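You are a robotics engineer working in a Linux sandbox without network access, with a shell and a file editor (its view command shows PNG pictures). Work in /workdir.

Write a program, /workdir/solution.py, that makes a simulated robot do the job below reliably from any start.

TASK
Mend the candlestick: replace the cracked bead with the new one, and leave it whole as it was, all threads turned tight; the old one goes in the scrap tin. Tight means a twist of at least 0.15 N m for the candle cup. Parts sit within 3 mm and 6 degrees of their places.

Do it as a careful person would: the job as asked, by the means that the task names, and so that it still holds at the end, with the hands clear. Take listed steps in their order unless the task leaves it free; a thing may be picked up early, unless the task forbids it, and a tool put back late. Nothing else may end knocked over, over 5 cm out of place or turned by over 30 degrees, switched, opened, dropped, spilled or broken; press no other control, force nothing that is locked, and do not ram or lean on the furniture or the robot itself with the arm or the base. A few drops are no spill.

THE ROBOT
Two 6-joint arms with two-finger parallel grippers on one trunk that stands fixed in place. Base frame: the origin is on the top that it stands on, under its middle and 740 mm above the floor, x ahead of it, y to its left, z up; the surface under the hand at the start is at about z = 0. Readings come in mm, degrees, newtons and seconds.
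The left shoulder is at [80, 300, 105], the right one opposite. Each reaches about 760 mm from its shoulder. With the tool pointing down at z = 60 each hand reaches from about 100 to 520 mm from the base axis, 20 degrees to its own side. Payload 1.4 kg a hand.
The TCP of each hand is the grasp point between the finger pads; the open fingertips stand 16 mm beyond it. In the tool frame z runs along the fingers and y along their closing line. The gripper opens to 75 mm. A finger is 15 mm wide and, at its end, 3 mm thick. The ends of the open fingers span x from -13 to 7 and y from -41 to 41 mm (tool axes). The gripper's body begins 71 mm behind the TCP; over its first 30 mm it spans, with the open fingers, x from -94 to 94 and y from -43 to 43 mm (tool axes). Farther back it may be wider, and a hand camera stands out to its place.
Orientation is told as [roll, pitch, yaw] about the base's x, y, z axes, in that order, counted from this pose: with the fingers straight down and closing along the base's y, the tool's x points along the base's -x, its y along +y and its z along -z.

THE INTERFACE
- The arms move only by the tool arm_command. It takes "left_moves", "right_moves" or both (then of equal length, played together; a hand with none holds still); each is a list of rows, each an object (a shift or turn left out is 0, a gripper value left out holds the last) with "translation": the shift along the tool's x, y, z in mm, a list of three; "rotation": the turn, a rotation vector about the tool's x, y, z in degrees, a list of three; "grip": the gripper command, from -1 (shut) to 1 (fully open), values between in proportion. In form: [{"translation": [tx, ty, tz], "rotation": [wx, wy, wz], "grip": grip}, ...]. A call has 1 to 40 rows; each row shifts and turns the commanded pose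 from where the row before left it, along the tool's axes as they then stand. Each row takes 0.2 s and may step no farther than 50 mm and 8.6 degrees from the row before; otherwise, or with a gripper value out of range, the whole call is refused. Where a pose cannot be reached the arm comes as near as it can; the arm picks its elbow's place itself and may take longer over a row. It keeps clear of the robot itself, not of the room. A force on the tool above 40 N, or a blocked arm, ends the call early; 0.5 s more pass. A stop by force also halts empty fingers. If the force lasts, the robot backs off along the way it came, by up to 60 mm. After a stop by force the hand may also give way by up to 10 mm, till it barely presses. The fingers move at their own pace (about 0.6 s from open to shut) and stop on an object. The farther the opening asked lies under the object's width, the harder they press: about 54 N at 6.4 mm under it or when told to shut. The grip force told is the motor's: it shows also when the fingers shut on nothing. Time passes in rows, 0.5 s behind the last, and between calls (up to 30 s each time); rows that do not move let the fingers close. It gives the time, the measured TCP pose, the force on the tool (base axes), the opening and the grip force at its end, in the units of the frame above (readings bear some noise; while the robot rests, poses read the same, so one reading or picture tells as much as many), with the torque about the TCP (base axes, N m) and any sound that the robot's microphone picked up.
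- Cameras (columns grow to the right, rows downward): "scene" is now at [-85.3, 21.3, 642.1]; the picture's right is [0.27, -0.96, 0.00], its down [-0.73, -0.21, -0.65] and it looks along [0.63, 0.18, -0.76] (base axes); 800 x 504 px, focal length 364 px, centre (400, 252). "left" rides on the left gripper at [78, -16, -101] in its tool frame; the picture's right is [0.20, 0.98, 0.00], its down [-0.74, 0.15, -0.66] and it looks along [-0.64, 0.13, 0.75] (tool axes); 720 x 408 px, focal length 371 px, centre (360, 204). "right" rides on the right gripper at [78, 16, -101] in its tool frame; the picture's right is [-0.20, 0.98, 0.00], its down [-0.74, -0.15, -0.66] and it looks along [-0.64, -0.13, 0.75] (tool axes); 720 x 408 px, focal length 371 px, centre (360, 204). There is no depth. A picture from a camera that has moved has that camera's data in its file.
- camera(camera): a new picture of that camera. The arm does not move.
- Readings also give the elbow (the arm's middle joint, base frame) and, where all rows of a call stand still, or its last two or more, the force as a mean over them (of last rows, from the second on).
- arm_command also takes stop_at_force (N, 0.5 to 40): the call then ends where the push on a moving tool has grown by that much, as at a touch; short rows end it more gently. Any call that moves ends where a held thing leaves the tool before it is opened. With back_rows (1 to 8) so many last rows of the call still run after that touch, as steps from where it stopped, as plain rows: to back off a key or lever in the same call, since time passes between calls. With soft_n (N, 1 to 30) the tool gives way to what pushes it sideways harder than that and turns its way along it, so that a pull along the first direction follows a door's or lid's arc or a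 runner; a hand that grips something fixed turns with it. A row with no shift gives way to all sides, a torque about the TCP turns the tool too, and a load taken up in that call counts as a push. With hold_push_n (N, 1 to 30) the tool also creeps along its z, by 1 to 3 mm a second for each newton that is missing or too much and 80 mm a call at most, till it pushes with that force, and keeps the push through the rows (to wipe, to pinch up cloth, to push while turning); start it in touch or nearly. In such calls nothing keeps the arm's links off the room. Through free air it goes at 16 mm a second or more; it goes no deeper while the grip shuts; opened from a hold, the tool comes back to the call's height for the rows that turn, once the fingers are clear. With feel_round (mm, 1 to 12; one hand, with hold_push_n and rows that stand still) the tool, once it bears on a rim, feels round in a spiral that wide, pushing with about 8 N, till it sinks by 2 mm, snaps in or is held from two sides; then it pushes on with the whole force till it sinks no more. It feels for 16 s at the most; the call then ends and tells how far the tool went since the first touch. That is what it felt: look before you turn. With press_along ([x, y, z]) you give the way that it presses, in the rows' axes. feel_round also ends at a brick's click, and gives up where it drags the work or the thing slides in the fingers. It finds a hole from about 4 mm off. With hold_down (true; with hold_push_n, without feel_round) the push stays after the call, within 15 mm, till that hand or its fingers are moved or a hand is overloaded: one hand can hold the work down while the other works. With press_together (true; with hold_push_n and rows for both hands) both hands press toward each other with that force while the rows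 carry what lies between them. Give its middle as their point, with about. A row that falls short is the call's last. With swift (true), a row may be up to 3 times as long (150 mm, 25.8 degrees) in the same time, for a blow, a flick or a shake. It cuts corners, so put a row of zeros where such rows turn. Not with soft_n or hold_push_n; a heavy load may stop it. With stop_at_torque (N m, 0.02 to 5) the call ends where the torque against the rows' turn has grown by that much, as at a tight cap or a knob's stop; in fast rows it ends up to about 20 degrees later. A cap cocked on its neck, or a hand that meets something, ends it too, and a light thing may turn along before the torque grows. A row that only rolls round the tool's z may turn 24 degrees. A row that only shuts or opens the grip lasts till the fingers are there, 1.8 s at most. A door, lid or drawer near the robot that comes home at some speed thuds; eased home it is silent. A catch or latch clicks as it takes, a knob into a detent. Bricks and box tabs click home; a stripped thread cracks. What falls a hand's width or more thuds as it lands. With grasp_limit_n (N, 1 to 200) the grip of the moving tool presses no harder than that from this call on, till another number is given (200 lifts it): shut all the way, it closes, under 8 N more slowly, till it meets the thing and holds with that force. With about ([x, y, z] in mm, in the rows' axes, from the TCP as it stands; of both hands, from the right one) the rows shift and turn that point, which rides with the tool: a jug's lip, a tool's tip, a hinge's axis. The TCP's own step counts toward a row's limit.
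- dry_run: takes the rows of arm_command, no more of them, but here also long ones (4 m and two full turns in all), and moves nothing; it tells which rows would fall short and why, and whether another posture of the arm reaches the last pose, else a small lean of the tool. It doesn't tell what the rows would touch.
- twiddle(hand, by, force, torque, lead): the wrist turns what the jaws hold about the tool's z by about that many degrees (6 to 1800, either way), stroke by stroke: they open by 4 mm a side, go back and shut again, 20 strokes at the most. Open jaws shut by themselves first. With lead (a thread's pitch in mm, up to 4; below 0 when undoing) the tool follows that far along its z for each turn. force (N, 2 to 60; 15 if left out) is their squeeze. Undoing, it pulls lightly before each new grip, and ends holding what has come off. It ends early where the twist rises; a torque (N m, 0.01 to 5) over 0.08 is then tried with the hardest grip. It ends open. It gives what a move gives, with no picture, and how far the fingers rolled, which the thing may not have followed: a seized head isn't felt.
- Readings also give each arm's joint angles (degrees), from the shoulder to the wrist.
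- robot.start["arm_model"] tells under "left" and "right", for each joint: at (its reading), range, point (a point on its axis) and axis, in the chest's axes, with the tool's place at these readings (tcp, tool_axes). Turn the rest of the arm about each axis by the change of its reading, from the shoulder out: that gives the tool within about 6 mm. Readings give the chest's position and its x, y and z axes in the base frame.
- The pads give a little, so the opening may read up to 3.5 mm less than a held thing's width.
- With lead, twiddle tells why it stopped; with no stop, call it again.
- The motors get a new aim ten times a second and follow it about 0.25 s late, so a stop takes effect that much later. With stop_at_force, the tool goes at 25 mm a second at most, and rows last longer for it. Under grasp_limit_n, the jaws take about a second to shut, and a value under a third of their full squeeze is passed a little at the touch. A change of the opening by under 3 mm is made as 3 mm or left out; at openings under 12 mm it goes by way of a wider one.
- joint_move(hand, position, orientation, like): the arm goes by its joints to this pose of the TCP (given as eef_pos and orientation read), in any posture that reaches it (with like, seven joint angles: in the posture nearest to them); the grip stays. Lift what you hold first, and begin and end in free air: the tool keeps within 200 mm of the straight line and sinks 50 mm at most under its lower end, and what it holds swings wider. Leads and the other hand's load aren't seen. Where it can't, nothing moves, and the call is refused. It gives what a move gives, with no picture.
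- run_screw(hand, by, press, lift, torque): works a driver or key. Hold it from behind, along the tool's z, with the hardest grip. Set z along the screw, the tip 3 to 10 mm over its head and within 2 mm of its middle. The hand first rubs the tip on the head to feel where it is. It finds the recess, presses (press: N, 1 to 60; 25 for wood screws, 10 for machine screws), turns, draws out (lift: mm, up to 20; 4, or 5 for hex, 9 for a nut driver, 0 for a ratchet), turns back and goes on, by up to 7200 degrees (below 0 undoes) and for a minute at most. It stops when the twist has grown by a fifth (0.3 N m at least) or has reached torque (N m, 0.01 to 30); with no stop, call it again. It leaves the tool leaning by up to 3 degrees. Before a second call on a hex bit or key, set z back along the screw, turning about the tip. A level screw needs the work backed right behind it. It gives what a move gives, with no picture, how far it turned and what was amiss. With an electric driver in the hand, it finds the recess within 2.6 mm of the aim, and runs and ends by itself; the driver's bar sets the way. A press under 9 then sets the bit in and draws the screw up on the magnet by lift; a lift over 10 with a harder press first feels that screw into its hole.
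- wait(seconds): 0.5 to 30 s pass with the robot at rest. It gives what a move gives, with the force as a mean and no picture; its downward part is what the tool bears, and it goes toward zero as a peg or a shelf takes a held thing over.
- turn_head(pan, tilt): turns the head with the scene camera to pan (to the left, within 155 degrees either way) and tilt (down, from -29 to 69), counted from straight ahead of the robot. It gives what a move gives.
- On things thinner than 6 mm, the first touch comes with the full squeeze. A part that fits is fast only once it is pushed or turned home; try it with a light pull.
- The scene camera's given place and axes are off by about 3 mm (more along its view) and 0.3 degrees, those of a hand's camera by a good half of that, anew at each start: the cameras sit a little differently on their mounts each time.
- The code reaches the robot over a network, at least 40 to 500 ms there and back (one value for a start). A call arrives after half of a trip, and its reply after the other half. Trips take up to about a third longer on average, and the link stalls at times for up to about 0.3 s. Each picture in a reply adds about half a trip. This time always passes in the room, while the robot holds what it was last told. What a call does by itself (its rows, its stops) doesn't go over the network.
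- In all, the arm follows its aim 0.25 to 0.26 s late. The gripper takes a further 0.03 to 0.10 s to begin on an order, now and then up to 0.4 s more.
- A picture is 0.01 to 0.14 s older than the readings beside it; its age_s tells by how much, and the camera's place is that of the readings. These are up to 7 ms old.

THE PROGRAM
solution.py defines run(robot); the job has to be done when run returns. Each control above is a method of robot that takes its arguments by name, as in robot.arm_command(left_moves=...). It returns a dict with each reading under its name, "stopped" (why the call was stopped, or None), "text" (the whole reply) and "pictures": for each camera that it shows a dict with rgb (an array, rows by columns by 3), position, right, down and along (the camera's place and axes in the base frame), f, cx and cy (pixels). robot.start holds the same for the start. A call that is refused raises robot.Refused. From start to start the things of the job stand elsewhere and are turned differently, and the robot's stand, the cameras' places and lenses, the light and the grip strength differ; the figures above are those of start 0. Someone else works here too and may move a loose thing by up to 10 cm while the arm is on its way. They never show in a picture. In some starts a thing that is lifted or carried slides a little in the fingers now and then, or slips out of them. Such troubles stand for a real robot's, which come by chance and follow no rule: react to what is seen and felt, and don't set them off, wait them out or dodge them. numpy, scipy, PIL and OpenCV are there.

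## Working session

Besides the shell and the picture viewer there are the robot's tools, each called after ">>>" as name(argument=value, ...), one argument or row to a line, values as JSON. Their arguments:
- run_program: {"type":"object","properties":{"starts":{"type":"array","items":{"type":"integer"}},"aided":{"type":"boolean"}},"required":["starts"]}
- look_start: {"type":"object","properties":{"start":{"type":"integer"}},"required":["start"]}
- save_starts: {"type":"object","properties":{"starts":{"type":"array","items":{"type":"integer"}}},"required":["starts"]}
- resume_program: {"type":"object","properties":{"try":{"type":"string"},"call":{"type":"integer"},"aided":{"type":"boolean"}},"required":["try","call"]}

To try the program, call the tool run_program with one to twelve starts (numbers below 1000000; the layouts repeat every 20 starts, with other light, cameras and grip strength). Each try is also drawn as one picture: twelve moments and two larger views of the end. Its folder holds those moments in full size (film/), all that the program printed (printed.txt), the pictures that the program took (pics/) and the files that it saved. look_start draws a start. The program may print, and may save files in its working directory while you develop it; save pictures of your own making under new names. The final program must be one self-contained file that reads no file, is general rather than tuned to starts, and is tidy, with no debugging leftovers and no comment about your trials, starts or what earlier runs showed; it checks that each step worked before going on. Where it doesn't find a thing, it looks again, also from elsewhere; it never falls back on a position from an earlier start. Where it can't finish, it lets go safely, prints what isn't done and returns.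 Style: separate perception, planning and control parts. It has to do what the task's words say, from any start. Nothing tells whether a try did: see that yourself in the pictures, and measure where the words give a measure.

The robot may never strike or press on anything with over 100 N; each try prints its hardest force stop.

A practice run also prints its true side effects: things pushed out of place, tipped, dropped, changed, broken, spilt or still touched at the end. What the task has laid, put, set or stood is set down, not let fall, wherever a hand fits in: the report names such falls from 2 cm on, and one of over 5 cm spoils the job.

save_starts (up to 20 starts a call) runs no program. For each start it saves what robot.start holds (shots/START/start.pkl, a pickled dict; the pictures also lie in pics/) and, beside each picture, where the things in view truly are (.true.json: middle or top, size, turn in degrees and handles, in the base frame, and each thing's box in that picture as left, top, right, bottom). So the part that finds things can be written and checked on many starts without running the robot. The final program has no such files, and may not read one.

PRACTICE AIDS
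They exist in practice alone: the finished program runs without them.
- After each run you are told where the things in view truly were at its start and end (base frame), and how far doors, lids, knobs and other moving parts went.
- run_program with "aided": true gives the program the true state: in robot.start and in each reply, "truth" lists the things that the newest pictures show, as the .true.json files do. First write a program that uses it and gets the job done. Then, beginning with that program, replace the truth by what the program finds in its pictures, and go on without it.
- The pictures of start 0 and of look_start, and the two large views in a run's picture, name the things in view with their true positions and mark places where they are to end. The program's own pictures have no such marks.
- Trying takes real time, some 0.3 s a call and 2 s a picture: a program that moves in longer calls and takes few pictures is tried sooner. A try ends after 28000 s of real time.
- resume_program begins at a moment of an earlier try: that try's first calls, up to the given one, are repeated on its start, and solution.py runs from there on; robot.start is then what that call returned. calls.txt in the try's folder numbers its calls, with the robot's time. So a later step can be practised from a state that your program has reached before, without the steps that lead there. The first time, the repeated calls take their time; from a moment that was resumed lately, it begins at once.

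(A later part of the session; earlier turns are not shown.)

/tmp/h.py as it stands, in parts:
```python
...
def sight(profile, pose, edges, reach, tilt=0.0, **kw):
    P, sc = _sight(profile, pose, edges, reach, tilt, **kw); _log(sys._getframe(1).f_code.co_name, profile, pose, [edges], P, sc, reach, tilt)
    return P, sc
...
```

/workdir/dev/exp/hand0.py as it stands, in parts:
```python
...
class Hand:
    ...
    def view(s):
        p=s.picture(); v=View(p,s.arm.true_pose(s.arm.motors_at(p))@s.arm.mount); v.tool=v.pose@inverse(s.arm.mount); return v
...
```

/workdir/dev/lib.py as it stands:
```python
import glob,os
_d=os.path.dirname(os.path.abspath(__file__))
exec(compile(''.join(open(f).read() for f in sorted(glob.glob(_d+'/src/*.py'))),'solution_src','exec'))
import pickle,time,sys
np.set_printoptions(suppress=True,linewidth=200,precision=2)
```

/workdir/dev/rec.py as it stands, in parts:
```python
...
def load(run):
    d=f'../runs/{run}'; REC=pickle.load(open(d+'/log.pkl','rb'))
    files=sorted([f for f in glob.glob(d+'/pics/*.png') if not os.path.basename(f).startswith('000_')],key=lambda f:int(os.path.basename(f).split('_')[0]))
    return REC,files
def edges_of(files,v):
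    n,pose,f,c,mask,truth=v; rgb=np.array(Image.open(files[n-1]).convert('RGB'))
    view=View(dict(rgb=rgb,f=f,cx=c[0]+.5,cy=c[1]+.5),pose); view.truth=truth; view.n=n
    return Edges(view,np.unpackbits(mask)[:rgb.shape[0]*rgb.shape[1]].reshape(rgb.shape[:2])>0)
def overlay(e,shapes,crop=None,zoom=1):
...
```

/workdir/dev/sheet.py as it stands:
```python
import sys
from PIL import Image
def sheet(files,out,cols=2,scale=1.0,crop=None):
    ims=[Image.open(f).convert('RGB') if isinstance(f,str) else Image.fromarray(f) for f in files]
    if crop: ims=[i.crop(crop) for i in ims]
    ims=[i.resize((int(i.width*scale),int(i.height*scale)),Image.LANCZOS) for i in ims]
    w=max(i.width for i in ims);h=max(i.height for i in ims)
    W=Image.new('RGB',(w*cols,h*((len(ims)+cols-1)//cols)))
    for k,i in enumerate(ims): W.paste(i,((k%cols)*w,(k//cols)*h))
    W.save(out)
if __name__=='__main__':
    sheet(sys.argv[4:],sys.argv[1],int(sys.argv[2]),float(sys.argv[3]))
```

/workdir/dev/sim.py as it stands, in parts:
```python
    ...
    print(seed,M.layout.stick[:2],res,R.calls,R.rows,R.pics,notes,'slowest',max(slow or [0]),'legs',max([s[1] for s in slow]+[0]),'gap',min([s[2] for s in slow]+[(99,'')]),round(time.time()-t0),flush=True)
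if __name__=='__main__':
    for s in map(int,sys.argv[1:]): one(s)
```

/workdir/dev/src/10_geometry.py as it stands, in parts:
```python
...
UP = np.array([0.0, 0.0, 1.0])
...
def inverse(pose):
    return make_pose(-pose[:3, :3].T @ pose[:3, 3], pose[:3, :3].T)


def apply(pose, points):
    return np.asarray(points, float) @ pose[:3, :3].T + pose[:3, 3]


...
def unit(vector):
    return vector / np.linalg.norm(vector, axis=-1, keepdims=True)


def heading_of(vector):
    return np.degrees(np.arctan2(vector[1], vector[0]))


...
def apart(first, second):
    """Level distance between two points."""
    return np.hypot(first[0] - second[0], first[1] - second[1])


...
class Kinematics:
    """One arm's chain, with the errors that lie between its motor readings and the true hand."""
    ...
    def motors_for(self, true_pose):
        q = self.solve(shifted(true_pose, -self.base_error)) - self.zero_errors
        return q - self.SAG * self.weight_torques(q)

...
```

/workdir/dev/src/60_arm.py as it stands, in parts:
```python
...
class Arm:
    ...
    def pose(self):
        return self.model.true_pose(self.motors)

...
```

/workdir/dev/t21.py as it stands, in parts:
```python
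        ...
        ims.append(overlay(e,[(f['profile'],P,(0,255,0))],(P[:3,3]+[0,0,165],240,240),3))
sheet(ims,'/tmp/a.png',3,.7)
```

>>> run_program(
  starts=[2,3,5,12],
  aided=true,
)

```text
start 2: the program ran to its end; ended at 531 s after 233 calls; force stops 0; side effects: stick worn is still touched; picture: runs/030_start2/film.png
truly, at the start (base frame, mm): candlestick foot middle [193.0, 152.0, 85.0], turned -61.0 degrees; new bead middle [256.0, 341.0, 22.0], turned -85.0 degrees; silver collar middle [193.0, 152.0, 70.0], turned -61.0 degrees; silver baluster middle [193.0, 152.0, 96.0], turned -61.0 degrees; silver collar middle [193.0, 152.0, 122.0], turned -61.0 degrees; drip pan middle [193.0, 152.0, 155.0], turned -61.0 degrees; candle cup middle [193.0, 152.0, 180.0], turned -61.0 degrees; cracked bead middle [193.0, 152.0, 50.0], turned -61.0 degrees; stick tin top [332.0, -65.0, 4.0], turned -66.0 degrees; black bead pad middle [256.0, 341.0, 4.0], turned -85.0 degrees; candlestick leaflet middle [553.0, 174.0, 133.0], turned -98.0 degrees; scrap tin middle [332.0, -65.0, 14.0], turned -66.0 degrees
truly, at the end (base frame, mm): candlestick foot middle [190.0, 147.0, 85.0], turned -60.0 degrees; new bead middle [256.0, 341.0, 22.0], turned -85.0 degrees; silver collar middle [531.0, 495.0, 6.0], turned 58.0 degrees; silver baluster middle [374.0, 266.0, 20.0], turned -48.0 degrees; silver collar middle [418.0, 570.0, 6.0], turned -2.0 degrees; jasper bead middle [264.0, 578.0, 10.0], turned 31.0 degrees; drip pan middle [443.0, 481.0, 7.0], turned 1.0 degrees; candle cup middle [382.0, 177.0, 19.0], turned -29.0 degrees; cracked bead middle [253.0, -429.0, 244.0], turned -172.0 degrees; stick tin top [332.0, -65.0, 4.0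], turned -66.0 degrees; black bead pad middle [256.0, 341.0, 4.0], turned -85.0 degrees; candlestick leaflet middle [553.0, 174.0, 133.0], turned -98.0 degrees; scrap tin middle [332.0, -65.0, 14.0], turned -66.0 degrees
er bead err [-13.3   5.8  -1.6] t0 y31.0
[169 373s] take_from_rod left
   confirm_stick #[34] 0.48 at [183.1 151.3  -0.9] d [1.3 1.7 0.1] turn  | candlestick foot err [-9.9 -1.7 -0.9] t0 y-61.0
[175 388s] _close_on left upper collar 
   width -1.0
[177 394s] park left upper collar
   confirm_part #[35] 0.57 at [396.1 562.6  -1.5] d [-6.7 -5.3 -1.5] turn  | silver collar err [-21.9  -7.4  -1.5] t0 y-2.0
[184 410s] take_from_rod left
   confirm_stick #[36] 0.51 at [180.5 151.6   0. ] d [-2.6  0.4  0.9] turn  | candlestick foot err [-12.5  -1.4   0. ] t0 y-61.0
[191 428s] _close_on left baluster 
   width -1.3999999999999986
[193 436s] park left baluster
   confirm_part #[37] 0.52 at [358.  264.2  -4. ] d [ 0.3  0.7 -4. ] turn  | silver baluster err [-16.   -1.8  -4. ] t0 y-48.0
[200 449s] take_from_rod left
   confirm_stick #[38] 0.44 at [175.5 147.6   0.4] d [-4.9 -4.1  0.4] turn  | candlestick foot err [-17.5  -5.4   0.4] t0 y-61.0
[207 463s] _close_on left lower collar 
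   width -0.7000000000000028
[209 472s] park left lower collar
   confirm_part #[39] 0.57 at [506.5 489.   -4. ] d [-9.1 -4.4 -4. ] turn  | silver collar err [-24.5  -6.   -4. ] t0 y58.0
[216 489s] take_from_rod right
   confirm_stick #[40] 0.53 at [181.  155.    0.6] d [5.4 7.4 0.2] turn  | candlestick foot err [-12.    2.    0.6] t0 y-61.0
[226 509s] _close_on right cracked bead 
   width -2.1000000000000014
[228 520s] put_in_tin right cracked bead
   >> MOVED candlestick foot [193.0, 152.0, 85.0] [190.0, 147.0, 85.0]
Trouble: the scrap tin is not where it was.
[232 526s] recover
 robot.start.items()}; MENDER = Mender(SPY); MENDER.mend()
                                                                                 ~~~~~~~~~~~^^
  File "solution.py", line 1794, in g
    r = f(s, *a, **k)
  File "solution.py", line 1404, in mend
    self.carry_on()
    ~~~~~~~~~~~~~^^
  File "solution.py", line 1794, in g
    r = f(s, *a, **k)
  File "solution.py", line 1414, in carry_on
    self.recover()
    ~~~~~~~~~~~~^^
  File "solution.py", line 1794, in g
    r = f(s, *a, **k)
  File "solution.py", line 1453, in recover
    self.scout.locate_stick()
    ~~~~~~~~~~~~~~~~~~~~~~~^^
  File "solution.py", line 1275, in locate_stick
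    edges = self._look_at(at_height(self.layout.stick, 85), 290, (20, 10, 32, 0), ["stack"])
  File "solution.py", line 1358, in _look_at
    raise Trouble("no camera has a place to look from")
<run_path>.Trouble: no camera has a place to look from

END 233 531.2 42 cpu 33

start 3: the program ran to its end; ended at 757 s after 316 calls; force stops 0; side effects: none; picture: runs/030_start3/film.png
truly, at the start (base frame, mm): candlestick foot middle [127.0, 107.0, 85.0], turned -104.0 degrees; silver collar middle [127.0, 107.0, 70.0], turned -104.0 degrees; silver baluster middle [127.0, 107.0, 96.0], turned -104.0 degrees; silver collar middle [127.0, 107.0, 122.0], turned -104.0 degrees; drip pan middle [127.0, 107.0, 155.0], turned -104.0 degrees; candle cup middle [127.0, 107.0, 180.0], turned -104.0 degrees; cracked bead middle [127.0, 107.0, 50.0], turned -104.0 degrees; stick tin top [204.0, -48.0, 4.0], turned -117.0 degrees; candlestick leaflet middle [470.0, 174.0, 133.0], turned -104.0 degrees; black bead pad middle [199.0, 367.0, 4.0], turned -92.0 degrees; scrap tin middle [204.0, -48.0, 14.0], turned -117.0 degrees
truly, at the end (base frame, mm): candlestick foot middle [120.0, 100.0, 85.0], turned -103.0 degrees; new bead middle [166.0, 289.0, 17.0], turned -130.0 degrees; silver collar middle [503.0, 486.0, 6.0], turned -52.0 degrees; silver baluster middle [360.0, 343.0, 20.0], turned -53.0 degrees; silver collar middle [435.0, 558.0, 6.0], turned -28.0 degrees; jasper bead middle [350.0, 547.0, 10.0], turned -4.0 degrees; drip pan middle [407.0, 467.0, 7.0], turned -19.0 degrees; candle cup middle [284.0, 94.0, 19.0], turned -70.0 degrees; scrap tin middle [204.0, -48.0, 14.0], turned -117.0 degrees; black bead pad middle [199.0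, 367.0, 4.0], turned -92.0 degrees; candlestick leaflet middle [470.0, 174.0, 133.0], turned -104.0 degrees
00003
[247 579s] park left new bead
   confirm_part #[45] 0.64 at [400.  632.7  -4. ] d [-5.3 -0.7 -4. ] turn  | new bead err [-7.   0.7 -4. ] t0 y0.0
[253 593s] take_from_table new bead
   locate_part #[46, 47] 0.55 at [397.2 629.8  -5.2] d [-2.8 -3.  -1.2] turn  | new bead err [-9.8 -2.2 -5.2] t0 y0.0
   confirm_part #[48] 0.60 at [407.2 636.4  -3. ] d [10.   6.6  2.2] turn  | new bead err [ 0.2  4.4 -3. ] t0 y0.0
[266 614s] _close_on left new bead 
   width -2.3999999999999986
[268 618s] thread_on left new bead
   measure_hold #[49] 0.27 at [117.3 104.    3.2] d [-2.6 -7.6  2.6] turn  | candlestick foot err [-2.7  4.   3.2] t0 y-103.0
   measure_hold #[49] 0.64 at [119.7 112.9 176.7] d [ 0.2 -0.1  0. ] turn  | new bead err [ -7.4 -10.2  -1.3] t2 y-147.0
   measure_hold #[50] 0.59 at [114.6  98.2   4.1] d [ -5.3 -13.3   3.5] turn  | candlestick foot err [-5.4 -1.8  4.1] t0 y-103.0
   measure_hold #[50] 0.43 at [125.1 116.9 180.3] d [5.6 3.9 3.6] turn  | new bead err [-2.  -6.3  2.3] t2 y-147.0
[275 641s] _feel_for_hole left  new bead
   passes 0 [ 0.3  5.9 -9.3]
   confirm_stick #[51] 0.42 at [116.8 106.7   2.5] d [-3.1 -4.8  1.9] turn  | candlestick foot err [-3.2  6.7  2.5] t0 y-103.0
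Trouble: the new bead is not on the rod.
[280 654s] recover
   locate_stick #[52] 0.50 at [113.2 100.5   1.9] d [-3.6 -6.2  1.9] turn  | candlestick foot err [-6.8  0.5  1.9] t0 y-103.0
[284 678s] take_from_table lower collar
   confirm_part #[53] 0.60 at [492.4 485.4  -1.5] d [-3.4  0.3  0.6] turn  | silver collar err [-16.6  -4.6  -1.5] t0 y-40.0
[294 699s] _close_on left lower collar 
Trouble: the jaws missed the lower collar.
[295 701s] recover
   locate_stick #[54] 0.50 at [112.  102.1   0.8] d [-1.2  1.6  0.8] turn  | candlestick foot err [-8.   2.1  0.8] t0 y-103.0
[300 716s] take_from_table lower collar
   confirm_part #[55] 0.61 at [502.6 490.8  -2.4] d [10.3  5.5 -0.9] turn  | silver collar err [-14.4  -3.2  -2.4] t0 y-37.0
[310 738s] _close_on left lower collar 
   width -0.7000000000000028
[312 742s] thread_on left lower collar
   !! 313 745.3 stopped in row 10 (left hand): the held thing left the tool; the commanded pose is now the measured one None twist 0.01 w 16.2 75.0 yaw 25.5
Trouble: stopped in row 10 (left hand): the held thing left the tool; the commanded pose is now the measured one.
[313 745s] recover
   locate_stick #[56] 0.50 at [113.1  99.2   2.7] d [ 1.1 -2.8  2.7] turn  | candlestick foot err [-6.9 -0.8  2.7] t0 y-103.0
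END 316 756.5 56 cpu 44

start 5: the program ran to its end; ended at 826 s after 337 calls; force stops 0; side effects: none; picture: runs/030_start5/film.png
truly, at the start (base frame, mm): candlestick foot middle [313.0, 192.0, 85.0], turned -106.0 degrees; new bead middle [313.0, 305.0, 22.0], turned -107.0 degrees; silver collar middle [313.0, 192.0, 70.0], turned -106.0 degrees; silver baluster middle [313.0, 192.0, 96.0], turned -106.0 degrees; silver collar middle [313.0, 192.0, 122.0], turned -106.0 degrees; drip pan middle [313.0, 192.0, 155.0], turned -106.0 degrees; candle cup middle [313.0, 192.0, 180.0], turned -106.0 degrees; cracked bead middle [313.0, 192.0, 50.0], turned -106.0 degrees; stick tin top [259.0, -103.0, 4.0], turned -100.0 degrees; black bead pad middle [313.0, 305.0, 4.0], turned -107.0 degrees; candlestick leaflet middle [540.0, 163.0, 133.0], turned -82.0 degrees; scrap tin middle [259.0, -103.0, 14.0], turned -100.0 degrees
truly, at the end (base frame, mm): candlestick foot middle [312.0, 186.0, 85.0], turned -100.0 degrees; new bead middle [267.0, 253.0, 17.0], turned 7.0 degrees; silver collar middle [313.0, 186.0, 42.0], turned -92.0 degrees; silver baluster middle [313.0, 186.0, 68.0], turned -114.0 degrees; silver collar middle [377.0, 544.0, 6.0], turned -60.0 degrees; jasper bead middle [396.0, -70.0, 10.0], turned -131.0 degrees; drip pan middle [370.0, 449.0, 7.0], turned -56.0 degrees; candle cup middle [368.0, 27.0, 19.0], turned -123.0 degrees; cracked bead middle [247.0, -109.0, 18.0], turned -139.0 degrees; stick tin top [259.0, -103.0, 4.0], turned -100.0 degrees; black bead pad middle [315.0, 312.0, 4.0], turned -103.0 degrees; scrap tin middle [259.0, -103.0, 14.0], turned -100.0 degrees; candlestick leaflet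 middle [540.0, 163.0, 133.0], turned -82.0 degrees
 rod.
[268 645s] recover
   locate_stick #[50, 51] 0.49 at [301.2 183.3   1.9] d [-2.8  3.4  1.9] turn  | candlestick foot err [-10.8  -2.7   1.9] t0 y-100.0
[275 670s] take_from_table lower collar
   confirm_part #[52] 0.58 at [417.3 476.7   1.1] d [-3.4 -0.   0.6] turn  | silver collar err [-16.7  -5.3   1.1] t0 y-25.0
[285 689s] _close_on left lower collar 
   width -0.9000000000000021
[287 694s] thread_on left lower collar
   measure_hold #[53] 0.30 at [307.2 178.    1.9] d [ 6.  -5.4  0. ] turn  | candlestick foot err [-4.8 -8.   1.9] t0 y-100.0
   measure_hold #[53] 0.30 at [300.1 183.6 177.6] d [ 0.2  0.1 -1.8] turn  | silver collar err [-10.9  -1.5  -0.4] t1 y-92.0
   measure_hold #[54] 0.41 at [305.2 183.5  -0.9] d [ 4.   0.2 -2.8] turn  | candlestick foot err [-6.8 -2.5 -0.9] t0 y-100.0
   measure_hold #[54] 0.20 at [303.  180.6 177.7] d [ 3.  -2.8 -1.7] turn  | silver collar err [-8.  -4.5 -0.3] t1 y-92.0
[294 712s] _feel_for_hole left  lower collar
   passes 0 [-2.3  2.4 -6.9]
   confirm_stick #[55] 0.40 at [301.6 182.4   1.4] d [ 0.4 -0.9 -0.5] turn  | candlestick foot err [-10.4  -3.6   1.4] t0 y-100.0
Trouble: the lower collar is not on the rod.
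[299 723s] recover
   locate_stick #[56, 57] 0.44 at [301.2 182.8   2. ] d [-0.5  0.5  2. ] turn  | candlestick foot err [-10.8  -3.2   2. ] t0 y-100.0
[306 749s] take_from_table baluster
   confirm_part #[58] 0.64 at [276.6 509.4   1.9] d [-0.7  1.1 -0.1] turn  | silver baluster err [-9.4 -2.6  1.9] t0 y-57.0
[311 760s] _close_on left baluster 
   width -1.5
[313 764s] thread_on left baluster
   measure_hold #[59] 0.21 at [309.2 183.2  -1.8] d [ 8.   0.4 -3.9] turn  | candlestick foot err [-2.8 -2.8 -1.8] t0 y-100.0
   measure_hold #[59] 0.63 at [299.7 184.2 179.1] d [0.  0.8 0. ] turn  | silver baluster err [-5.1 -2.9 -0.9] t1 y-112.0
   measure_hold #[60] 0.27 at [303.3 184.9  -1.1] d [ 2.1  2.  -3.1] turn  | candlestick foot err [-8.7 -1.1 -1.1] t0 y-100.0
   measure_hold #[60] 0.40 at [297.4 183.5 178.9] d [-2.3  0.1 -0.2] turn  | silver baluster err [-7.4 -3.6 -1.1] t1 y-112.0
[319 781s] _feel_for_hole left  baluster
   passes 6 [  3.    0.7 -10.1]
   confirm_stick #[61] 0.28 at [300.  183.6   2.5] d [-1.2  0.7  0.5] turn  | candlestick foot err [-12.   -2.4   2.5] t0 y-100.0
Trouble: the candlestick is not where it was.
[330 802s] recover
   locate_stick #[62, 63] 0.38 at [300.5 183.3   3.3] d [-0.6  0.5  3.3] turn  | candlestick foot err [-11.5  -2.7   3.3] t0 y-100.0
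END 337 825.7 63 cpu 43

start 12: the program ran to its end; ended at 669 s after 309 calls; force stops 0; side effects: none; picture: runs/030_start12/film.png
truly, at the start (base frame, mm): candlestick foot middle [235.0, 59.0, 85.0], turned -77.0 degrees; new bead middle [205.0, 332.0, 22.0], turned -91.0 degrees; silver collar middle [235.0, 59.0, 70.0], turned -77.0 degrees; silver baluster middle [235.0, 59.0, 96.0], turned -77.0 degrees; silver collar middle [235.0, 59.0, 122.0], turned -77.0 degrees; drip pan middle [235.0, 59.0, 155.0], turned -77.0 degrees; candle cup middle [235.0, 59.0, 180.0], turned -77.0 degrees; cracked bead middle [235.0, 59.0, 50.0], turned -77.0 degrees; stick tin top [223.0, -110.0, 4.0], turned -93.0 degrees; black bead pad middle [205.0, 332.0, 4.0], turned -91.0 degrees; candlestick leaflet middle [495.0, 72.0, 133.0], turned -94.0 degrees; scrap tin middle [223.0, -110.0, 14.0], turned -93.0 degrees
truly, at the end (base frame, mm): candlestick foot middle [233.0, 58.0, 85.0], turned -77.0 degrees; new bead middle [463.0, 486.0, 14.0], turned -37.0 degrees; silver collar middle [521.0, 408.0, 6.0], turned -8.0 degrees; jasper bead middle [386.0, 469.0, 10.0], turned 8.0 degrees; drip pan middle [377.0, 307.0, 7.0], turned -7.0 degrees; candle cup middle [344.0, 168.0, 19.0], turned -46.0 degrees; cracked bead middle [212.0, -115.0, 18.0], turned -112.0 degrees; stick tin top [223.0, -110.0, 4.0], turned -93.0 degrees; black bead pad middle [205.0, 332.0, 4.0], turned -91.0 degrees; scrap tin middle [223.0, -110.0, 14.0], turned -93.0 degrees; candlestick leaflet middle [495.0, 72.0, 133.0], turned -94.0 degrees
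] d [ 3.4 -6.5 -4. ] turn  | new bead err [-8.8 -2.6 -2.4] t0 y-91.0
[244 534s] _close_on left new bead 
   width -1.2000000000000028
[246 538s] park left new bead
   confirm_part #[47] 0.64 at [458.6 494.1  -4. ] d [-5.8 -3.2 -4. ] turn  | new bead err [-10.4   6.1  -4. ] t0 y-4.0
[252 551s] take_from_table new bead
   locate_part #[48, 49] 0.55 at [456.4 492.5  -6.2] d [-2.2 -1.6 -2.2] turn  | new bead err [-12.6   4.5  -6.2] t0 y-4.0
   confirm_part #[50] 0.56 at [466.6 498.9  -3.3] d [10.2  6.4  2.9] turn  | new bead err [-2.4 10.9 -3.3] t0 y-4.0
[261 564s] _close_on left new bead 
   !! 262 566.2 stopped in row 1 (left hand): the held thing left the tool; the commanded pose is now the measured one None twist 0.0 w 24.0 45.8 yaw 23.3
Trouble: stopped in row 1 (left hand): the held thing left the tool; the commanded pose is now the measured one.
[262 566s] recover
   locate_stick #[51, 52] 0.59 at [222.6  63.2   2.2] d [-7.3 -4.2  2.2] turn  | candlestick foot err [-10.4   5.2   2.2] t0 y-77.0
[270 586s] take_from_table new bead
   locate_part #[53, 54] 0.56 at [455.7 492.5  -3.2] d [-10.9  -6.4   0.2] turn  | new bead err [-12.3   3.5  -3.2] t0 y-9.0
   confirm_part #[55] 0.55 at [465.5 499.5  -3.9] d [ 9.8  6.9 -0.8] turn  | new bead err [-2.5 10.5 -3.9] t0 y-9.0
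[281 606s] _close_on left new bead 
   !! 282 608.2 stopped in row 1 (left hand): the held thing left the tool; the commanded pose is now the measured one None twist 0.01 w 24.4 45.8 yaw 23.6
Trouble: stopped in row 1 (left hand): the held thing left the tool; the commanded pose is now the measured one.
[282 608s] recover
   locate_stick #[56, 57] 0.61 at [222.6  62.8   2. ] d [ 0.  -0.3  2. ] turn  | candlestick foot err [-10.4   4.8   2. ] t0 y-77.0
[290 628s] take_from_table new bead
   locate_part #[58, 59] 0.55 at [451.6 490.1  -1.9] d [-13.9  -9.4   2. ] turn  | new bead err [-13.4   4.1  -1.9] t0 y-31.0
   confirm_part #[60] 0.54 at [462.  496.1  -4. ] d [10.4  6.  -2.1] turn  | new bead err [-3.  10.1 -4. ] t0 y-31.0
[300 647s] _close_on left new bead 
   !! 301 649.3 stopped in row 1 (left hand): the held thing left the tool; the commanded pose is now the measured one None twist 0.0 w 25.2 45.8 yaw 23.3
Trouble: stopped in row 1 (left hand): the held thing left the tool; the commanded pose is now the measured one.
[301 649s] recover
   locate_stick #[61, 62] 0.60 at [222.6  63.2   2.2] d [0.  0.3 2.2] turn  | candlestick foot err [-10.4   5.2   2.2] t0 y-77.0
END 309 668.9 62 cpu 42
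```

```bash
cd /workdir/dev; cat > t23.py <<'E'
from rec import *
import os
def table(run):
    REC,files=load(run); st=REC['states'][min(REC['states'])]; K={}
    for side,k in(('left','KL'),('right','KR')):
        K[side]=Kinematics(side,REC['start']); vars(K[side]).update(st[k])
    out=[]
    for f in REC['fits'][1:]:
        if f['who']=='measure_hold' or not f['truth']: continue
        for v in f['views']:
            e=edges_of(files,v); side='left' if 'left' in files[v[0]-1] else 'right'
            P,sc=sight(f['profile'],f['pose'],e,(5,22,10))
            foot=f['profile'][0,0]>40; h=85 if foot else f['profile'][-1,1]/2
            t=[t for t in v[5] if t['name']==f['truth']['name'] and 'centre' in t]
            if not t: continue
            t=min(t,key=lambda t:apart(t['centre'],P[:3,3])); c=np.array(t['centre'])
            q=K[side].motors_for(e.view.pose@inverse(K[side].mount))
            out.append(dict(run=run,n=v[0],side=side,who=f['who'],name=t['name'],sc=sc,mid=apply(P,h*UP),true=c,cam=e.view.pose,q=q,h=h,base=P[:3,3]))
    return out,K
if __name__=='__main__':
  for run in sys.argv[1:]:
    out,K=table(run); pickle.dump((out,{s:vars(k) for s,k in K.items()}),open(f'/tmp/tab_{run}.pkl','wb')); print(run,K['left'].zero_errors,K['left'].base_error)
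    for o in out:
        err=o['mid']-o['true']; ray=unit(o['mid']-o['cam'][:3,3]); lat=unit(np.cross(UP,ray)); up=np.cross(ray,lat)
        print(f"{o['n']:3d} {o['side'][0]} {o['who'][:9]:9s} {o['name'][-8:]:8s} {o['sc']:.2f} err {str(err.round(1)):22s} hd {heading_of(ray):4.0f} dip {np.degrees(np.arcsin(-ray[2])):3.0f} rng {np.linalg.norm(o['mid']-o['cam'][:3,3]):3.0f} q {o['q'].round()} at {o['true'][:2]}")
E
(OMP_NUM_THREADS=1 python t23.py 030_start12 030_start2 > /tmp/o1 & OMP_NUM_THREADS=1 python t23.py 030_start5 030_start3 > /tmp/o2; wait); cat /tmp/o1; head -40 /tmp/o2
```

```text
030_start12 [0.06 0.26 0.35 2.15 0.46 1.51] [-0.08  4.91  2.95]
 28 r confirm_s ick foot 0.47 err [-7.2  5.5 -1.4]       hd   69 dip  26 rng 195 q [ 32.  -2. 130.  22.  47.  37.] at [235.  59.]
 29 l confirm_s ick foot 0.54 err [-7.7  3.2 -0.4]       hd  -51 dip  37 rng 228 q [ 55. -37. 120.  49.  90.  -1.] at [235.  59.]
 30 l confirm_p ndle cup 0.47 err [-14.    6.7  -1.2]    hd  -20 dip  21 rng 183 q [ 27. -36. 151.  15.  91.  -0.] at [344. 168.]
 31 l confirm_s ick foot 0.46 err [-6.5  2.  -0.9]       hd  -49 dip  31 rng 217 q [ 57. -40. 127.  44.  91.  -0.] at [235.  60.]
 32 l confirm_p drip pan 0.70 err [-10.5   4.6  -3.9]    hd   19 dip  20 rng 190 q [-13. -15. 144.   3.  90.  -1.] at [432. 386.]
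 33 l confirm_s ick foot 0.46 err [-7.3  2.5 -0.4]       hd  -50 dip  26 rng 207 q [ 56. -41. 132.  41.  90.  -1.] at [235.  60.]
 34 l confirm_p per bead 0.71 err [ 0.5 12.7 -5.4]       hd   34 dip  18 rng 206 q [-28. -20. 147.   4.  90.  -0.] at [386. 469.]
 35 l confirm_s ick foot 0.45 err [-6.7  1.6 -1.1]       hd  -51 dip  22 rng 203 q [ 55. -42. 136.  38.  90.  -1.] at [235.  60.]
 36 l confirm_p r collar 0.64 err [-16.3   2.1  -2.7]    hd   19 dip  20 rng 183 q [-13.   6. 125.   1.  90.  -1.] at [521. 408.]
 37 l confirm_s ick foot 0.49 err [-7.3  1.2 -0.9]       hd  -51 dip  17 rng 194 q [ 55. -42. 140.  33.  91.  -1.] at [235.  60.]
 38 l confirm_p baluster 0.61 err [-11.1   5.4   0.2]    hd   46 dip  20 rng 197 q [-39. -39. 152.  19.  91.  -0.] at [301. 493.]
 39 l confirm_s ick foot 0.49 err [-6.5  3.7 -0.4]       hd  -35 dip   7 rng 187 q [ 70. -38. 145.  29. 111.  21.] at [235.  60.]
 40 l confirm_p r collar 0.62 err [-15.   -2.2   3.5]    hd   64 dip  17 rng 187 q [-58. -29. 153.   8.  90.  -1.] at [243. 581.]
 41 r confirm_s ick foot 0.54 err [-5.1  7.4  0.1]       hd   45 dip  -4 rng 195 q [ 74. -14. 142.   2. 109.  15.] at [235.  60.]
 44 l locate_pa new bead 0.75 err [-13.1   4.9   3.5]    hd  -59 dip  56 rng 255 q [-22. -34. 125.  86.  89. -95.] at [205. 332.]
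 45 l locate_pa new bead 0.74 err [-12.9   2.3   4. ]    hd   68 dip  55 rng 255 q [ -1. -31. 124.  84.  90.  53.] at [205. 332.]
 46 l confirm_p new bead 0.59 err [-6.2 -6.3 -5.8]       hd  -55 dip  34 rng 210 q [ -43.  -30.  138.   73.   70. -105.] at [205. 332.]
 47 l confirm_p new bead 0.68 err [  1.   12.3 -12.6]    hd   32 dip  36 rng 205 q [-25.  20.  97.  40.  90.  -0.] at [469. 488.]
 48 l locate_pa new bead 0.69 err [  8.9   6.2 -15. ]    hd    5 dip  32 rng 281 q [-34.   5. 107.  44.  75. -35.] at [469. 488.]
 49 l locate_pa new bead 0.67 err [ -2.3  23.9 -16.1]    hd   62 dip  33 rng 285 q [-12.   9. 101.  47. 106.  37.] at [469. 488.]
 50 l confirm_p new bead 0.57 err [ 6.1 15.4 -6.1]       hd   31 dip  12 rng 209 q [-25.  -2. 138. -10.  91.  -1.] at [469. 488.]
 51 l locate_st ick foot 0.58 err [-9.5  0.4 -1.2]       hd  -77 dip  20 rng 299 q [ 13. -37. 125.  74.  55. -66.] at [233.  58.]
 52 l locate_st ick foot 0.66 err [-6.4  3.6 -0.2]       hd  -21 dip  21 rng 290 q [100. -27. 120.  73. 125.  69.] at [233.  58.]
 53 l locate_pa new bead 0.64 err [ -5.7  18.8 -13.1]    hd   64 dip  35 rng 273 q [-12.  10.  99.  47. 106.  37.] at [468. 489.]
 54 l locate_pa new bead 0.70 err [-2.3  4.7 -9.2]       hd    4 dip  34 rng 261 q [-34.   7. 105.  45.  75. -35.] at [468. 489.]
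 55 l confirm_p new bead 0.57 err [ 6.  14.9 -6.3]       hd   31 dip  13 rng 213 q [-25.  -3. 138.  -8.  90.  -1.] at [468. 489.]
 56 l locate_st ick foot 0.60 err [-9.7  1.  -0.8]       hd  -77 dip  20 rng 296 q [ 14. -37. 125.  74.  55. -66.] at [233.  58.]
 57 l locate_st ick foot 0.66 err [-6.7  3.4  0.2]       hd  -21 dip  20 rng 294 q [102. -27. 120.  73. 125.  69.] at [233.  58.]
 58 l locate_pa new bead 0.65 err [ -7.3  17.  -11.6]    hd   65 dip  35 rng 266 q [-13.  11.  99.  47. 106.  37.] at [465. 486.]
 59 l locate_pa new bead 0.69 err [  2.9   4.6 -11.8]    hd    4 dip  33 rng 265 q [-34.   6. 106.  44.  75. -35.] at [465. 486.]
 60 l confirm_p new bead 0.57 err [ 5.6 14.2 -6.4]       hd   30 dip  13 rng 212 q [-25.  -4. 139.  -8.  90.  -1.] at [465. 486.]
 61 l locate_st ick foot 0.59 err [-10.1   2.    0.3]    hd  -77 dip  20 rng 294 q [ 14. -37. 125.  74.  55. -66.] at [233.  58.]
 62 l locate_st ick foot 0.67 err [-5.9  3.4 -0.4]       hd  -21 dip  20 rng 295 q [102. -27. 120.  73. 125.  69.] at [233.  58.]
030_start2 [-0.23  0.43  1.11  1.14 -0.16  2.79] [-5.02 -1.2   5.67]
 27 r confirm_s ick foot 0.45 err [-11.4  -0.8  -0.6]    hd   78 dip  25 rng 189 q [ 49.  11. 117.  15.  49.  44.] at [193. 152.]
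 28 l confirm_s ick foot 0.53 err [-9.5 -3.2 -0.9]       hd  -46 dip  37 rng 232 q [ 46. -57. 122.  67.  86.  -6.] at [193. 152.]
 29 l confirm_p ndle cup 0.46 err [-19.5   0.5  -3.5]    hd  -16 dip  21 rng 184 q [ 22. -26. 147.  10.  90.  -4.] at [382. 177.]
 30 l confirm_s ick foot 0.42 err [-11.8  -2.8  -0.1]    hd  -31 dip  30 rng 215 q [ 84. -55. 127.  71. 122.  35.] at [193. 153.]
 31 l confirm_p drip pan 0.69 err [-17.2  -1.9  -5.2]    hd   31 dip  19 rng 195 q [-26.  -6. 136.   1.  90.  -3.] at [443. 481.]
 32 l confirm_s ick foot 0.45 err [-11.2  -3.4  -1. ]    hd  -31 dip  25 rng 209 q [ 85. -58. 132.  69. 123.  36.] at [193. 153.]
 33 l confirm_p per bead 0.68 err [-10.1  11.9  -3.7]    hd   61 dip  17 rng 210 q [-55. -26. 150.   8.  91.  -2.] at [264. 578.]
 34 l confirm_s ick foot 0.48 err [-9.9 -1.7 -0.9]       hd  -16 dip  22 rng 205 q [ 97. -45. 131.  77. 133.  67.] at [193. 153.]
 35 l confirm_p r collar 0.55 err [-25.6 -10.9   0.2]    hd   43 dip  19 rng 178 q [-37.   1. 131.  -0.  90.  -3.] at [418. 570.]
 36 l confirm_s ick foot 0.51 err [-12.5  -1.4   0. ]    hd  -16 dip  16 rng 194 q [ 97. -46. 137.  73. 134.  68.] at [193. 153.]
 37 l confirm_p baluster 0.46 err [ -4.   -1.9 -10.2]    hd   -2 dip  21 rng 208 q [  6. -37. 151.  18.  89.  -4.] at [374. 266.]
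 38 l confirm_s ick foot 0.40 err [-16.1 -15.4  -1.7]    hd  -92 dip   7 rng 206 q [  -0.  -28.  136.   75.   45. -102.] at [193. 153.]
 39 l confirm_p r collar 0.45 err [-32.8 -10.7  -0.8]    hd   29 dip  19 rng 173 q [-22.  13. 117.   2.  91.  -2.] at [531. 495.]
 40 r confirm_s ick foot 0.53 err [-12.    2.    0.6]    hd   70 dip  -4 rng 196 q [ 74.   0. 131.  -4.  87.  -4.] at [193. 153.]
030_start5 [ 1.24  0.22  1.14  0.24  3.52 -2.13] [-4.03 -7.57  8.48]
 28 r confirm_s ick foot 0.47 err [-8.2 -3.  -1.9]       hd   65 dip  26 rng 198 q [ 43.  23. 100.  15.  55.  54.] at [313. 192.]
 29 l confirm_s ick foot 0.54 err [-6.4 -4.5 -1.5]       hd  -19 dip  37 rng 231 q [ 19. -43. 122.  53.  83.  -1.] at [313. 192.]
 30 l confirm_p ndle cup 0.52 err [-14.7   0.6  -1. ]    hd  -37 dip  20 rng 183 q [ 40.  -7. 135.   4.  85.   1.] at [368.  27.]
 31 l confirm_s ick foot 0.50 err [-7.9 -3.3 -1.2]       hd  -19 dip  30 rng 218 q [ 19. -46. 130.  48.  83.  -1.] at [314. 192.]
 32 l confirm_p drip pan 0.71 err [-9.3 -2.8 -0.8]       hd   32 dip  19 rng 196 q [-28. -24. 150.   6.  85.   1.] at [370. 449.]
 33 l confirm_s ick foot 0.53 err [-9.5 -2.9 -0.4]       hd  -19 dip  25 rng 208 q [ 20. -48. 135.  45.  84.  -1.] at [314. 192.]
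 34 l confirm_p per bead 0.54 err [-15.2   2.   -0.6]    hd  -43 dip  18 rng 187 q [ 46.  12. 119.   2.  86.   1.] at [396. -70.]
 35 l confirm_s ick foot 0.52 err [-6.3 -2.1 -1.6]       hd   -4 dip  22 rng 208 q [ 36. -46. 137.  45. 106.  23.] at [314. 192.]
 36 l confirm_p r collar 0.54 err [-2.   4.  -2.2]       hd   44 dip  18 rng 206 q [-40.  -8. 140.   2.  86.   2.] at [377. 544.]
 37 l confirm_s ick foot 0.59 err [-5.8 -2.5 -1.6]       hd   -4 dip  17 rng 199 q [ 36. -46. 141.  41. 107.  23.] at [314. 192.]
 38 l confirm_p baluster 0.61 err [-8.7 -3.7  2. ]       hd   50 dip  19 rng 197 q [-45. -35. 151.  17.  86.   2.] at [286. 512.]
 39 l confirm_s ick foot 0.49 err [-10.   -5.2  -1.9]    hd  -50 dip   8 rng 191 q [ -7. -31. 141.  42.  49. -48.] at [314. 192.]
 40 l confirm_p r collar 0.52 err [-12.4  -4.6   0.1]    hd   32 dip  19 rng 191 q [-28.  -4. 136.   1.  86.   1.] at [434. 482.]
 41 r confirm_s ick foot 0.57 err [-5.9  2.1 -2.5]       hd   59 dip  -4 rng 201 q [ 64.  16. 111.  -3.  91.   2.] at [313. 192.]
 44 l locate_pa new bead 0.53 err [-17.5  -1.2   1. ]    hd  -18 dip  34 rng 254 q [-26. -37. 135.  65.  67. -47.] at [313. 305.]
 45 l locate_pa new bead 0.63 err [ 0.4  6.5 -8. ]       hd   37 dip  32 rng 277 q [ 25. -32. 133.  62. 107.  54.] at [313. 305.]
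 46 l confirm_p new bead 0.53 err [  3.7 -16.6  -3.8]    hd  -39 dip  13 rng 212 q [-43. -18. 141.  51.  36. -82.] at [313. 305.]
 49 l confirm_s ick foot 0.35 err [-8.  -6.1 -0.5]       hd  -51 dip  -4 rng 200 q [-13. -33. 150.  33.  42. -52.] at [312. 186.]
 50 l locate_st ick foot 0.48 err [-9.4 -4.7  0.2]       hd  -46 dip  21 rng 288 q [-24. -37. 125.  80.  50. -71.] at [312. 186.]
 51 l locate_st ick foot 0.54 err [-7.4 -1.7  0.2]       hd   11 dip  21 rng 290 q [ 72. -31. 123.  76. 122.  74.] at [312. 186.]
 52 l confirm_p r collar 0.57 err [-17.2  -5.5   1.3]    hd   18 dip  20 rng 192 q [-36.  -5. 135.   5.  70. -15.] at [434. 482.]
 55 l confirm_s ick foot 0.40 err [-10.4  -3.6   1.4]    hd  -50 dip   8 rng 193 q [ -5. -32. 141.  44.  49. -49.] at [312. 186.]
 56 l locate_st ick foot 0.42 err [-7.9 -6.6 -1.5]       hd  -46 dip  21 rng 296 q [-26. -38. 125.  82.  50. -73.] at [312. 186.]
 57 l locate_st ick foot 0.51 err [-7.8 -2.2  0.5]       hd   11 dip  21 rng 291 q [ 73. -31. 123.  77. 123.  75.] at [312. 186.]
 58 l confirm_p baluster 0.64 err [-9.4 -2.6  1.9]       hd   51 dip  20 rng 198 q [-45. -36. 150.  18.  86.   2.] at [286. 512.]
 61 l confirm_s ick foot 0.27 err [-7.3 -2.9  0.5]       hd   -5 dip  17 rng 200 q [ 37. -47. 141.  41. 106.  22.] at [312. 186.]
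 62 l locate_st ick foot 0.35 err [-10.9  -3.5   2.5]    hd  -46 dip  21 rng 290 q [-26. -37. 125.  82.  50. -73.] at [312. 186.]
 63 l locate_st ick foot 0.42 err [-8.3 -2.1  0.8]       hd   10 dip  21 rng 291 q [ 74. -31. 123.  77. 123.  76.] at [312. 186.]
030_start3 [-0.02 -0.22  0.32 -1.15  1.01 -1.12] [-8.78 -4.46  1.97]
 27 r confirm_s ick foot 0.52 err [-4.9  2.1 -0.4]       hd   94 dip  25 rng 193 q [ 50.  10. 116.  31.  45.  30.] at [127. 107.]
 28 l confirm_s ick foot 0.55 err [-4.  -1.9 -3. ]       hd  -67 dip  37 rng 235 q [ 63. -55. 121.  69.  82.  -6.] at [127. 107.]
 29 l confirm_p ndle cup 0.51 err [-8.7  1.4 -1.6]       hd  -39 dip  20 rng 183 q [ 40. -35. 151.  18.  87.  -1.] at [284.  94.]
 30 l confirm_s ick foot 0.49 err [-4.3 -1.8 -2.1]       hd  -52 dip  30 rng 217 q [ 98. -55. 128.  70. 117.  33.] at [127. 107.]
 31 l confirm_p drip pan 0.71 err [-7.2 -0.1 -3.8]       hd   31 dip  19 rng 195 q [-26. -12. 142.   5.  89.   1.] at [407. 467.]
 32 l confirm_s ick foot 0.55 err [-4.1 -2.1 -2.4]       hd  -53 dip  25 rng 211 q [ 99. -57. 133.  68. 117.  33.] at [127. 107.]
 33 l confirm_p per bead 0.72 err [ 0.3  9.3 -5.6]       hd   48 dip  18 rng 206 q [-40. -12. 142.   6.  91.   3.] at [350. 547.]
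 34 l confirm_s ick foot 0.48 err [-3.6 -2.2 -0.8]       hd  -37 dip  23 rng 204 q [112. -44. 132.  75. 131.  64.] at [127. 107.]
 35 l confirm_p r collar 0.54 err [ 0.3  5.9 -6.3]       hd   40 dip  19 rng 203 q [-35.   5. 127.   4.  89.   1.] at [435. 558.]
 36 l confirm_s ick foot 0.51 err [-1.5 -3.6 -1.1]       hd  -37 dip  17 rng 200 q [113. -46. 137.  71. 131.  65.] at [127. 107.]
```

```bash
cd /workdir/dev; cat > t24.py <<'E'
from rec import *
ims=[]
for run,ns in (('030_start12',[30,34,36,40,47,50]),('030_start2',[35,37,39]),('030_start5',[36,45,46])):
    REC,files=load(run)
    for f in REC['fits']:
        for v in f['views']:
            if v[0] in ns:
                e=edges_of(files,v); P,sc=sight(f['profile'],f['pose'],e,(5,22,10))
                ims.append(overlay(e,[(f['profile'],P,(0,255,255))],(P[:3,3]+[0,0,f['profile'][-1,1]/2],96,96),4))
sheet(ims,'/tmp/a.png',4,1)
E
python t24.py
```

```text
(no output)
```

View /tmp/a.png

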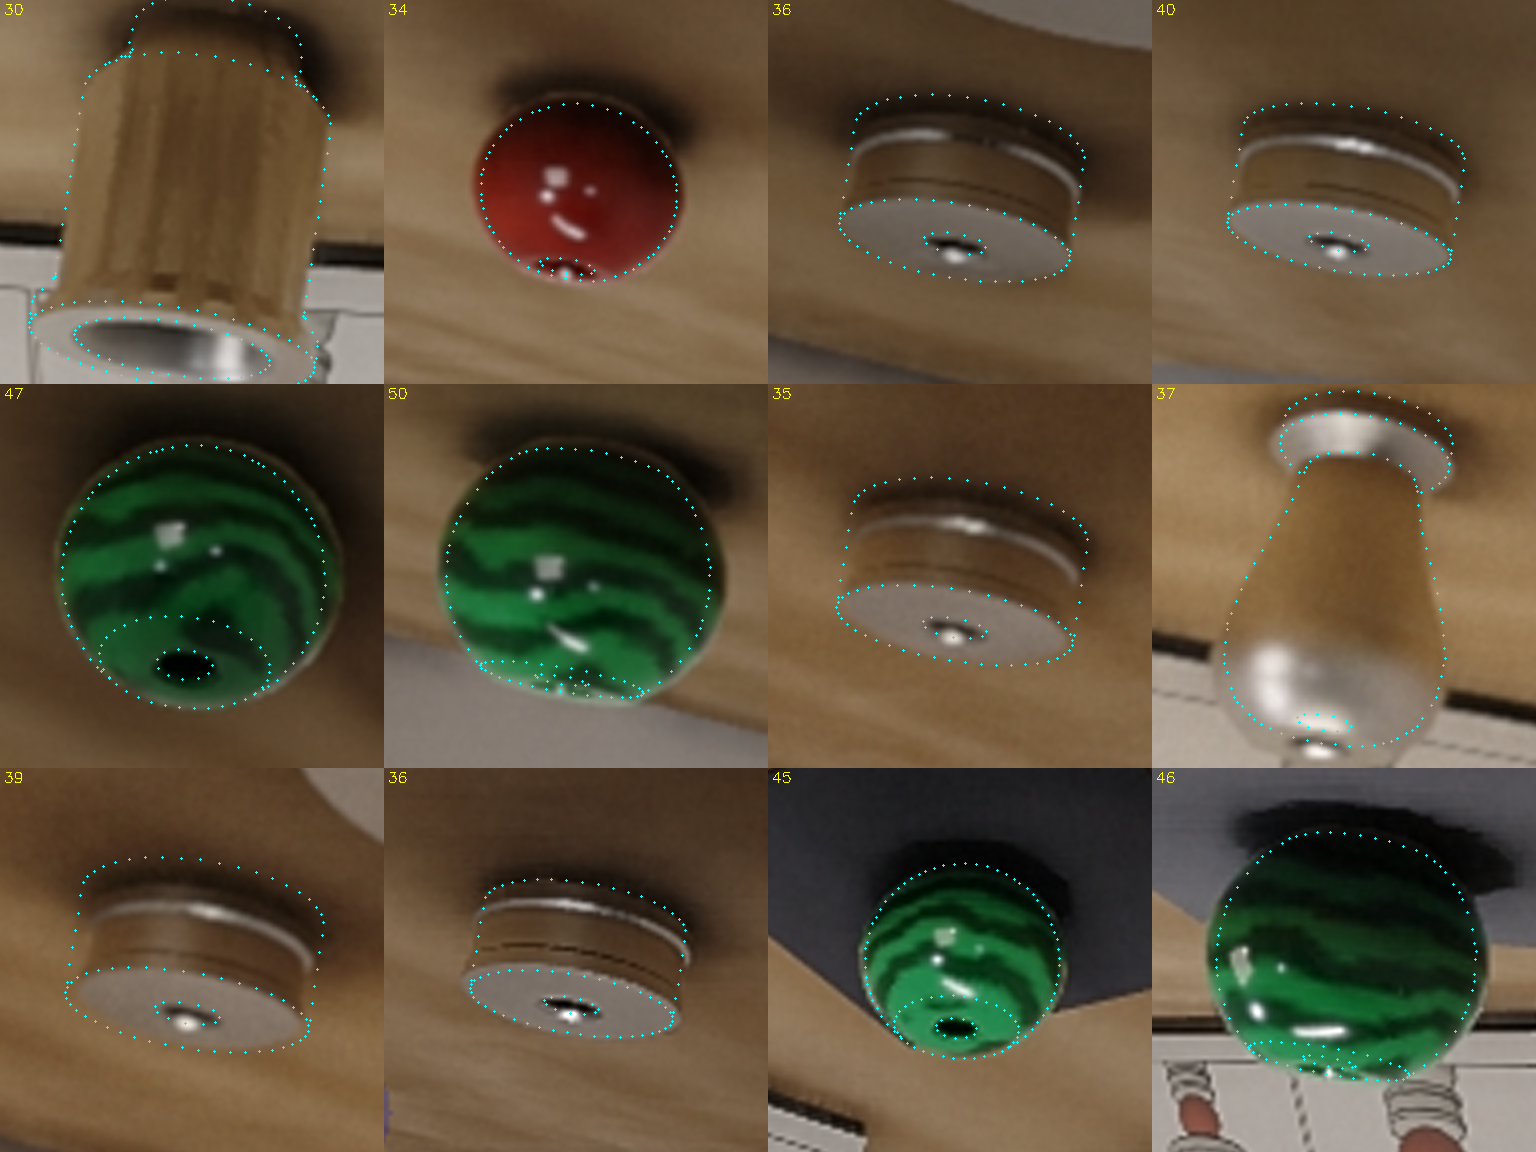

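```bash
cd /workdir/dev; python - <<'E'
from rec import *
REC,files=load('030_start12')
seen={}
for f in REC['fits']:
    for v in f['views']:
        for t in v[5]: seen.setdefault(t['name'],t)
for t in seen.values(): print(t)
ims=[]
for run,n,z in (('030_start12',41,50),('030_start12',39,70),('030_start12',37,100),('030_start12',35,118),('030_start12',33,135),('030_start12',31,150),('030_start12',29,178),('030_start2',28,178)):
    REC,files=load(run)
    for f in REC['fits']:
        if f['views'][0][0]==n:
            e=edges_of(files,f['views'][0]); e.hidden[:]=False; ims.append(overlay(e,[(f['profile'],f['pose'],(0,255,255))],(f['pose'][:3,3]+[0,0,z],110,130),4))
sheet(ims,'/tmp/a.png',4,1)
E
```

```text
{'name': 'candlestick foot', 'centre': [235.0, 59.0, 85.0], 'size': [94.0, 94.0, 170.0], 'yaw': -77.0, 'tilt': 0, 'foot_top_z': [0.0, 170.0]}
{'name': 'new bead', 'centre': [205.0, 332.0, 22.0], 'size': [36.0, 36.0, 28.0], 'yaw': -91.0, 'tilt': 0, 'foot_top_z': [8.0, 36.0]}
{'name': 'silver collar', 'centre': [235.0, 59.0, 70.0], 'size': [28.0, 28.0, 12.0], 'yaw': -77.0, 'tilt': 0, 'foot_top_z': [64.0, 76.0]}
{'name': 'silver baluster', 'centre': [235.0, 59.0, 96.0], 'size': [30.0, 30.0, 40.0], 'yaw': -77.0, 'tilt': 0, 'foot_top_z': [76.0, 116.0]}
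{'name': 'jasper bead', 'centre': [235.0, 59.0, 138.0], 'size': [27.0, 27.0, 20.0], 'yaw': -77.0, 'tilt': 0, 'foot_top_z': [128.0, 148.0]}
{'name': 'drip pan', 'centre': [235.0, 59.0, 155.0], 'size': [54.0, 54.0, 14.0], 'yaw': -77.0, 'tilt': 0, 'foot_top_z': [148.0, 161.0]}
{'name': 'candle cup', 'centre': [235.0, 59.0, 180.0], 'size': [34.0, 34.0, 37.0], 'yaw': -77.0, 'tilt': 0, 'foot_top_z': [161.0, 198.0]}
{'name': 'cracked bead', 'centre': [235.0, 59.0, 50.0], 'size': [36.0, 36.0, 28.0], 'yaw': -77.0, 'tilt': 0, 'foot_top_z': [36.0, 64.0]}
{'name': 'stick tin', 'top': [223.0, -110.0, 4.0], 'size': [104.0, 84.0], 'yaw': -93.0}
{'name': 'black bead pad', 'centre': [205.0, 332.0, 4.0], 'size': [90.0, 90.0, 8.0], 'yaw': -91.0, 'tilt': 0, 'foot_top_z': [0.0, 8.0]}
{'name': 'candlestick leaflet', 'centre': [495.0, 72.0, 133.0], 'size': [420.0, 193.0, 265.0], 'yaw': -94.0, 'tilt': 0, 'foot_top_z': [0.0, 265.0]}
{'name': 'scrap tin', 'centre': [223.0, -110.0, 14.0], 'size': [110.0, 90.0, 28.0], 'yaw': -93.0, 'tilt': 0, 'foot_top_z': [0.0, 28.0]}
```

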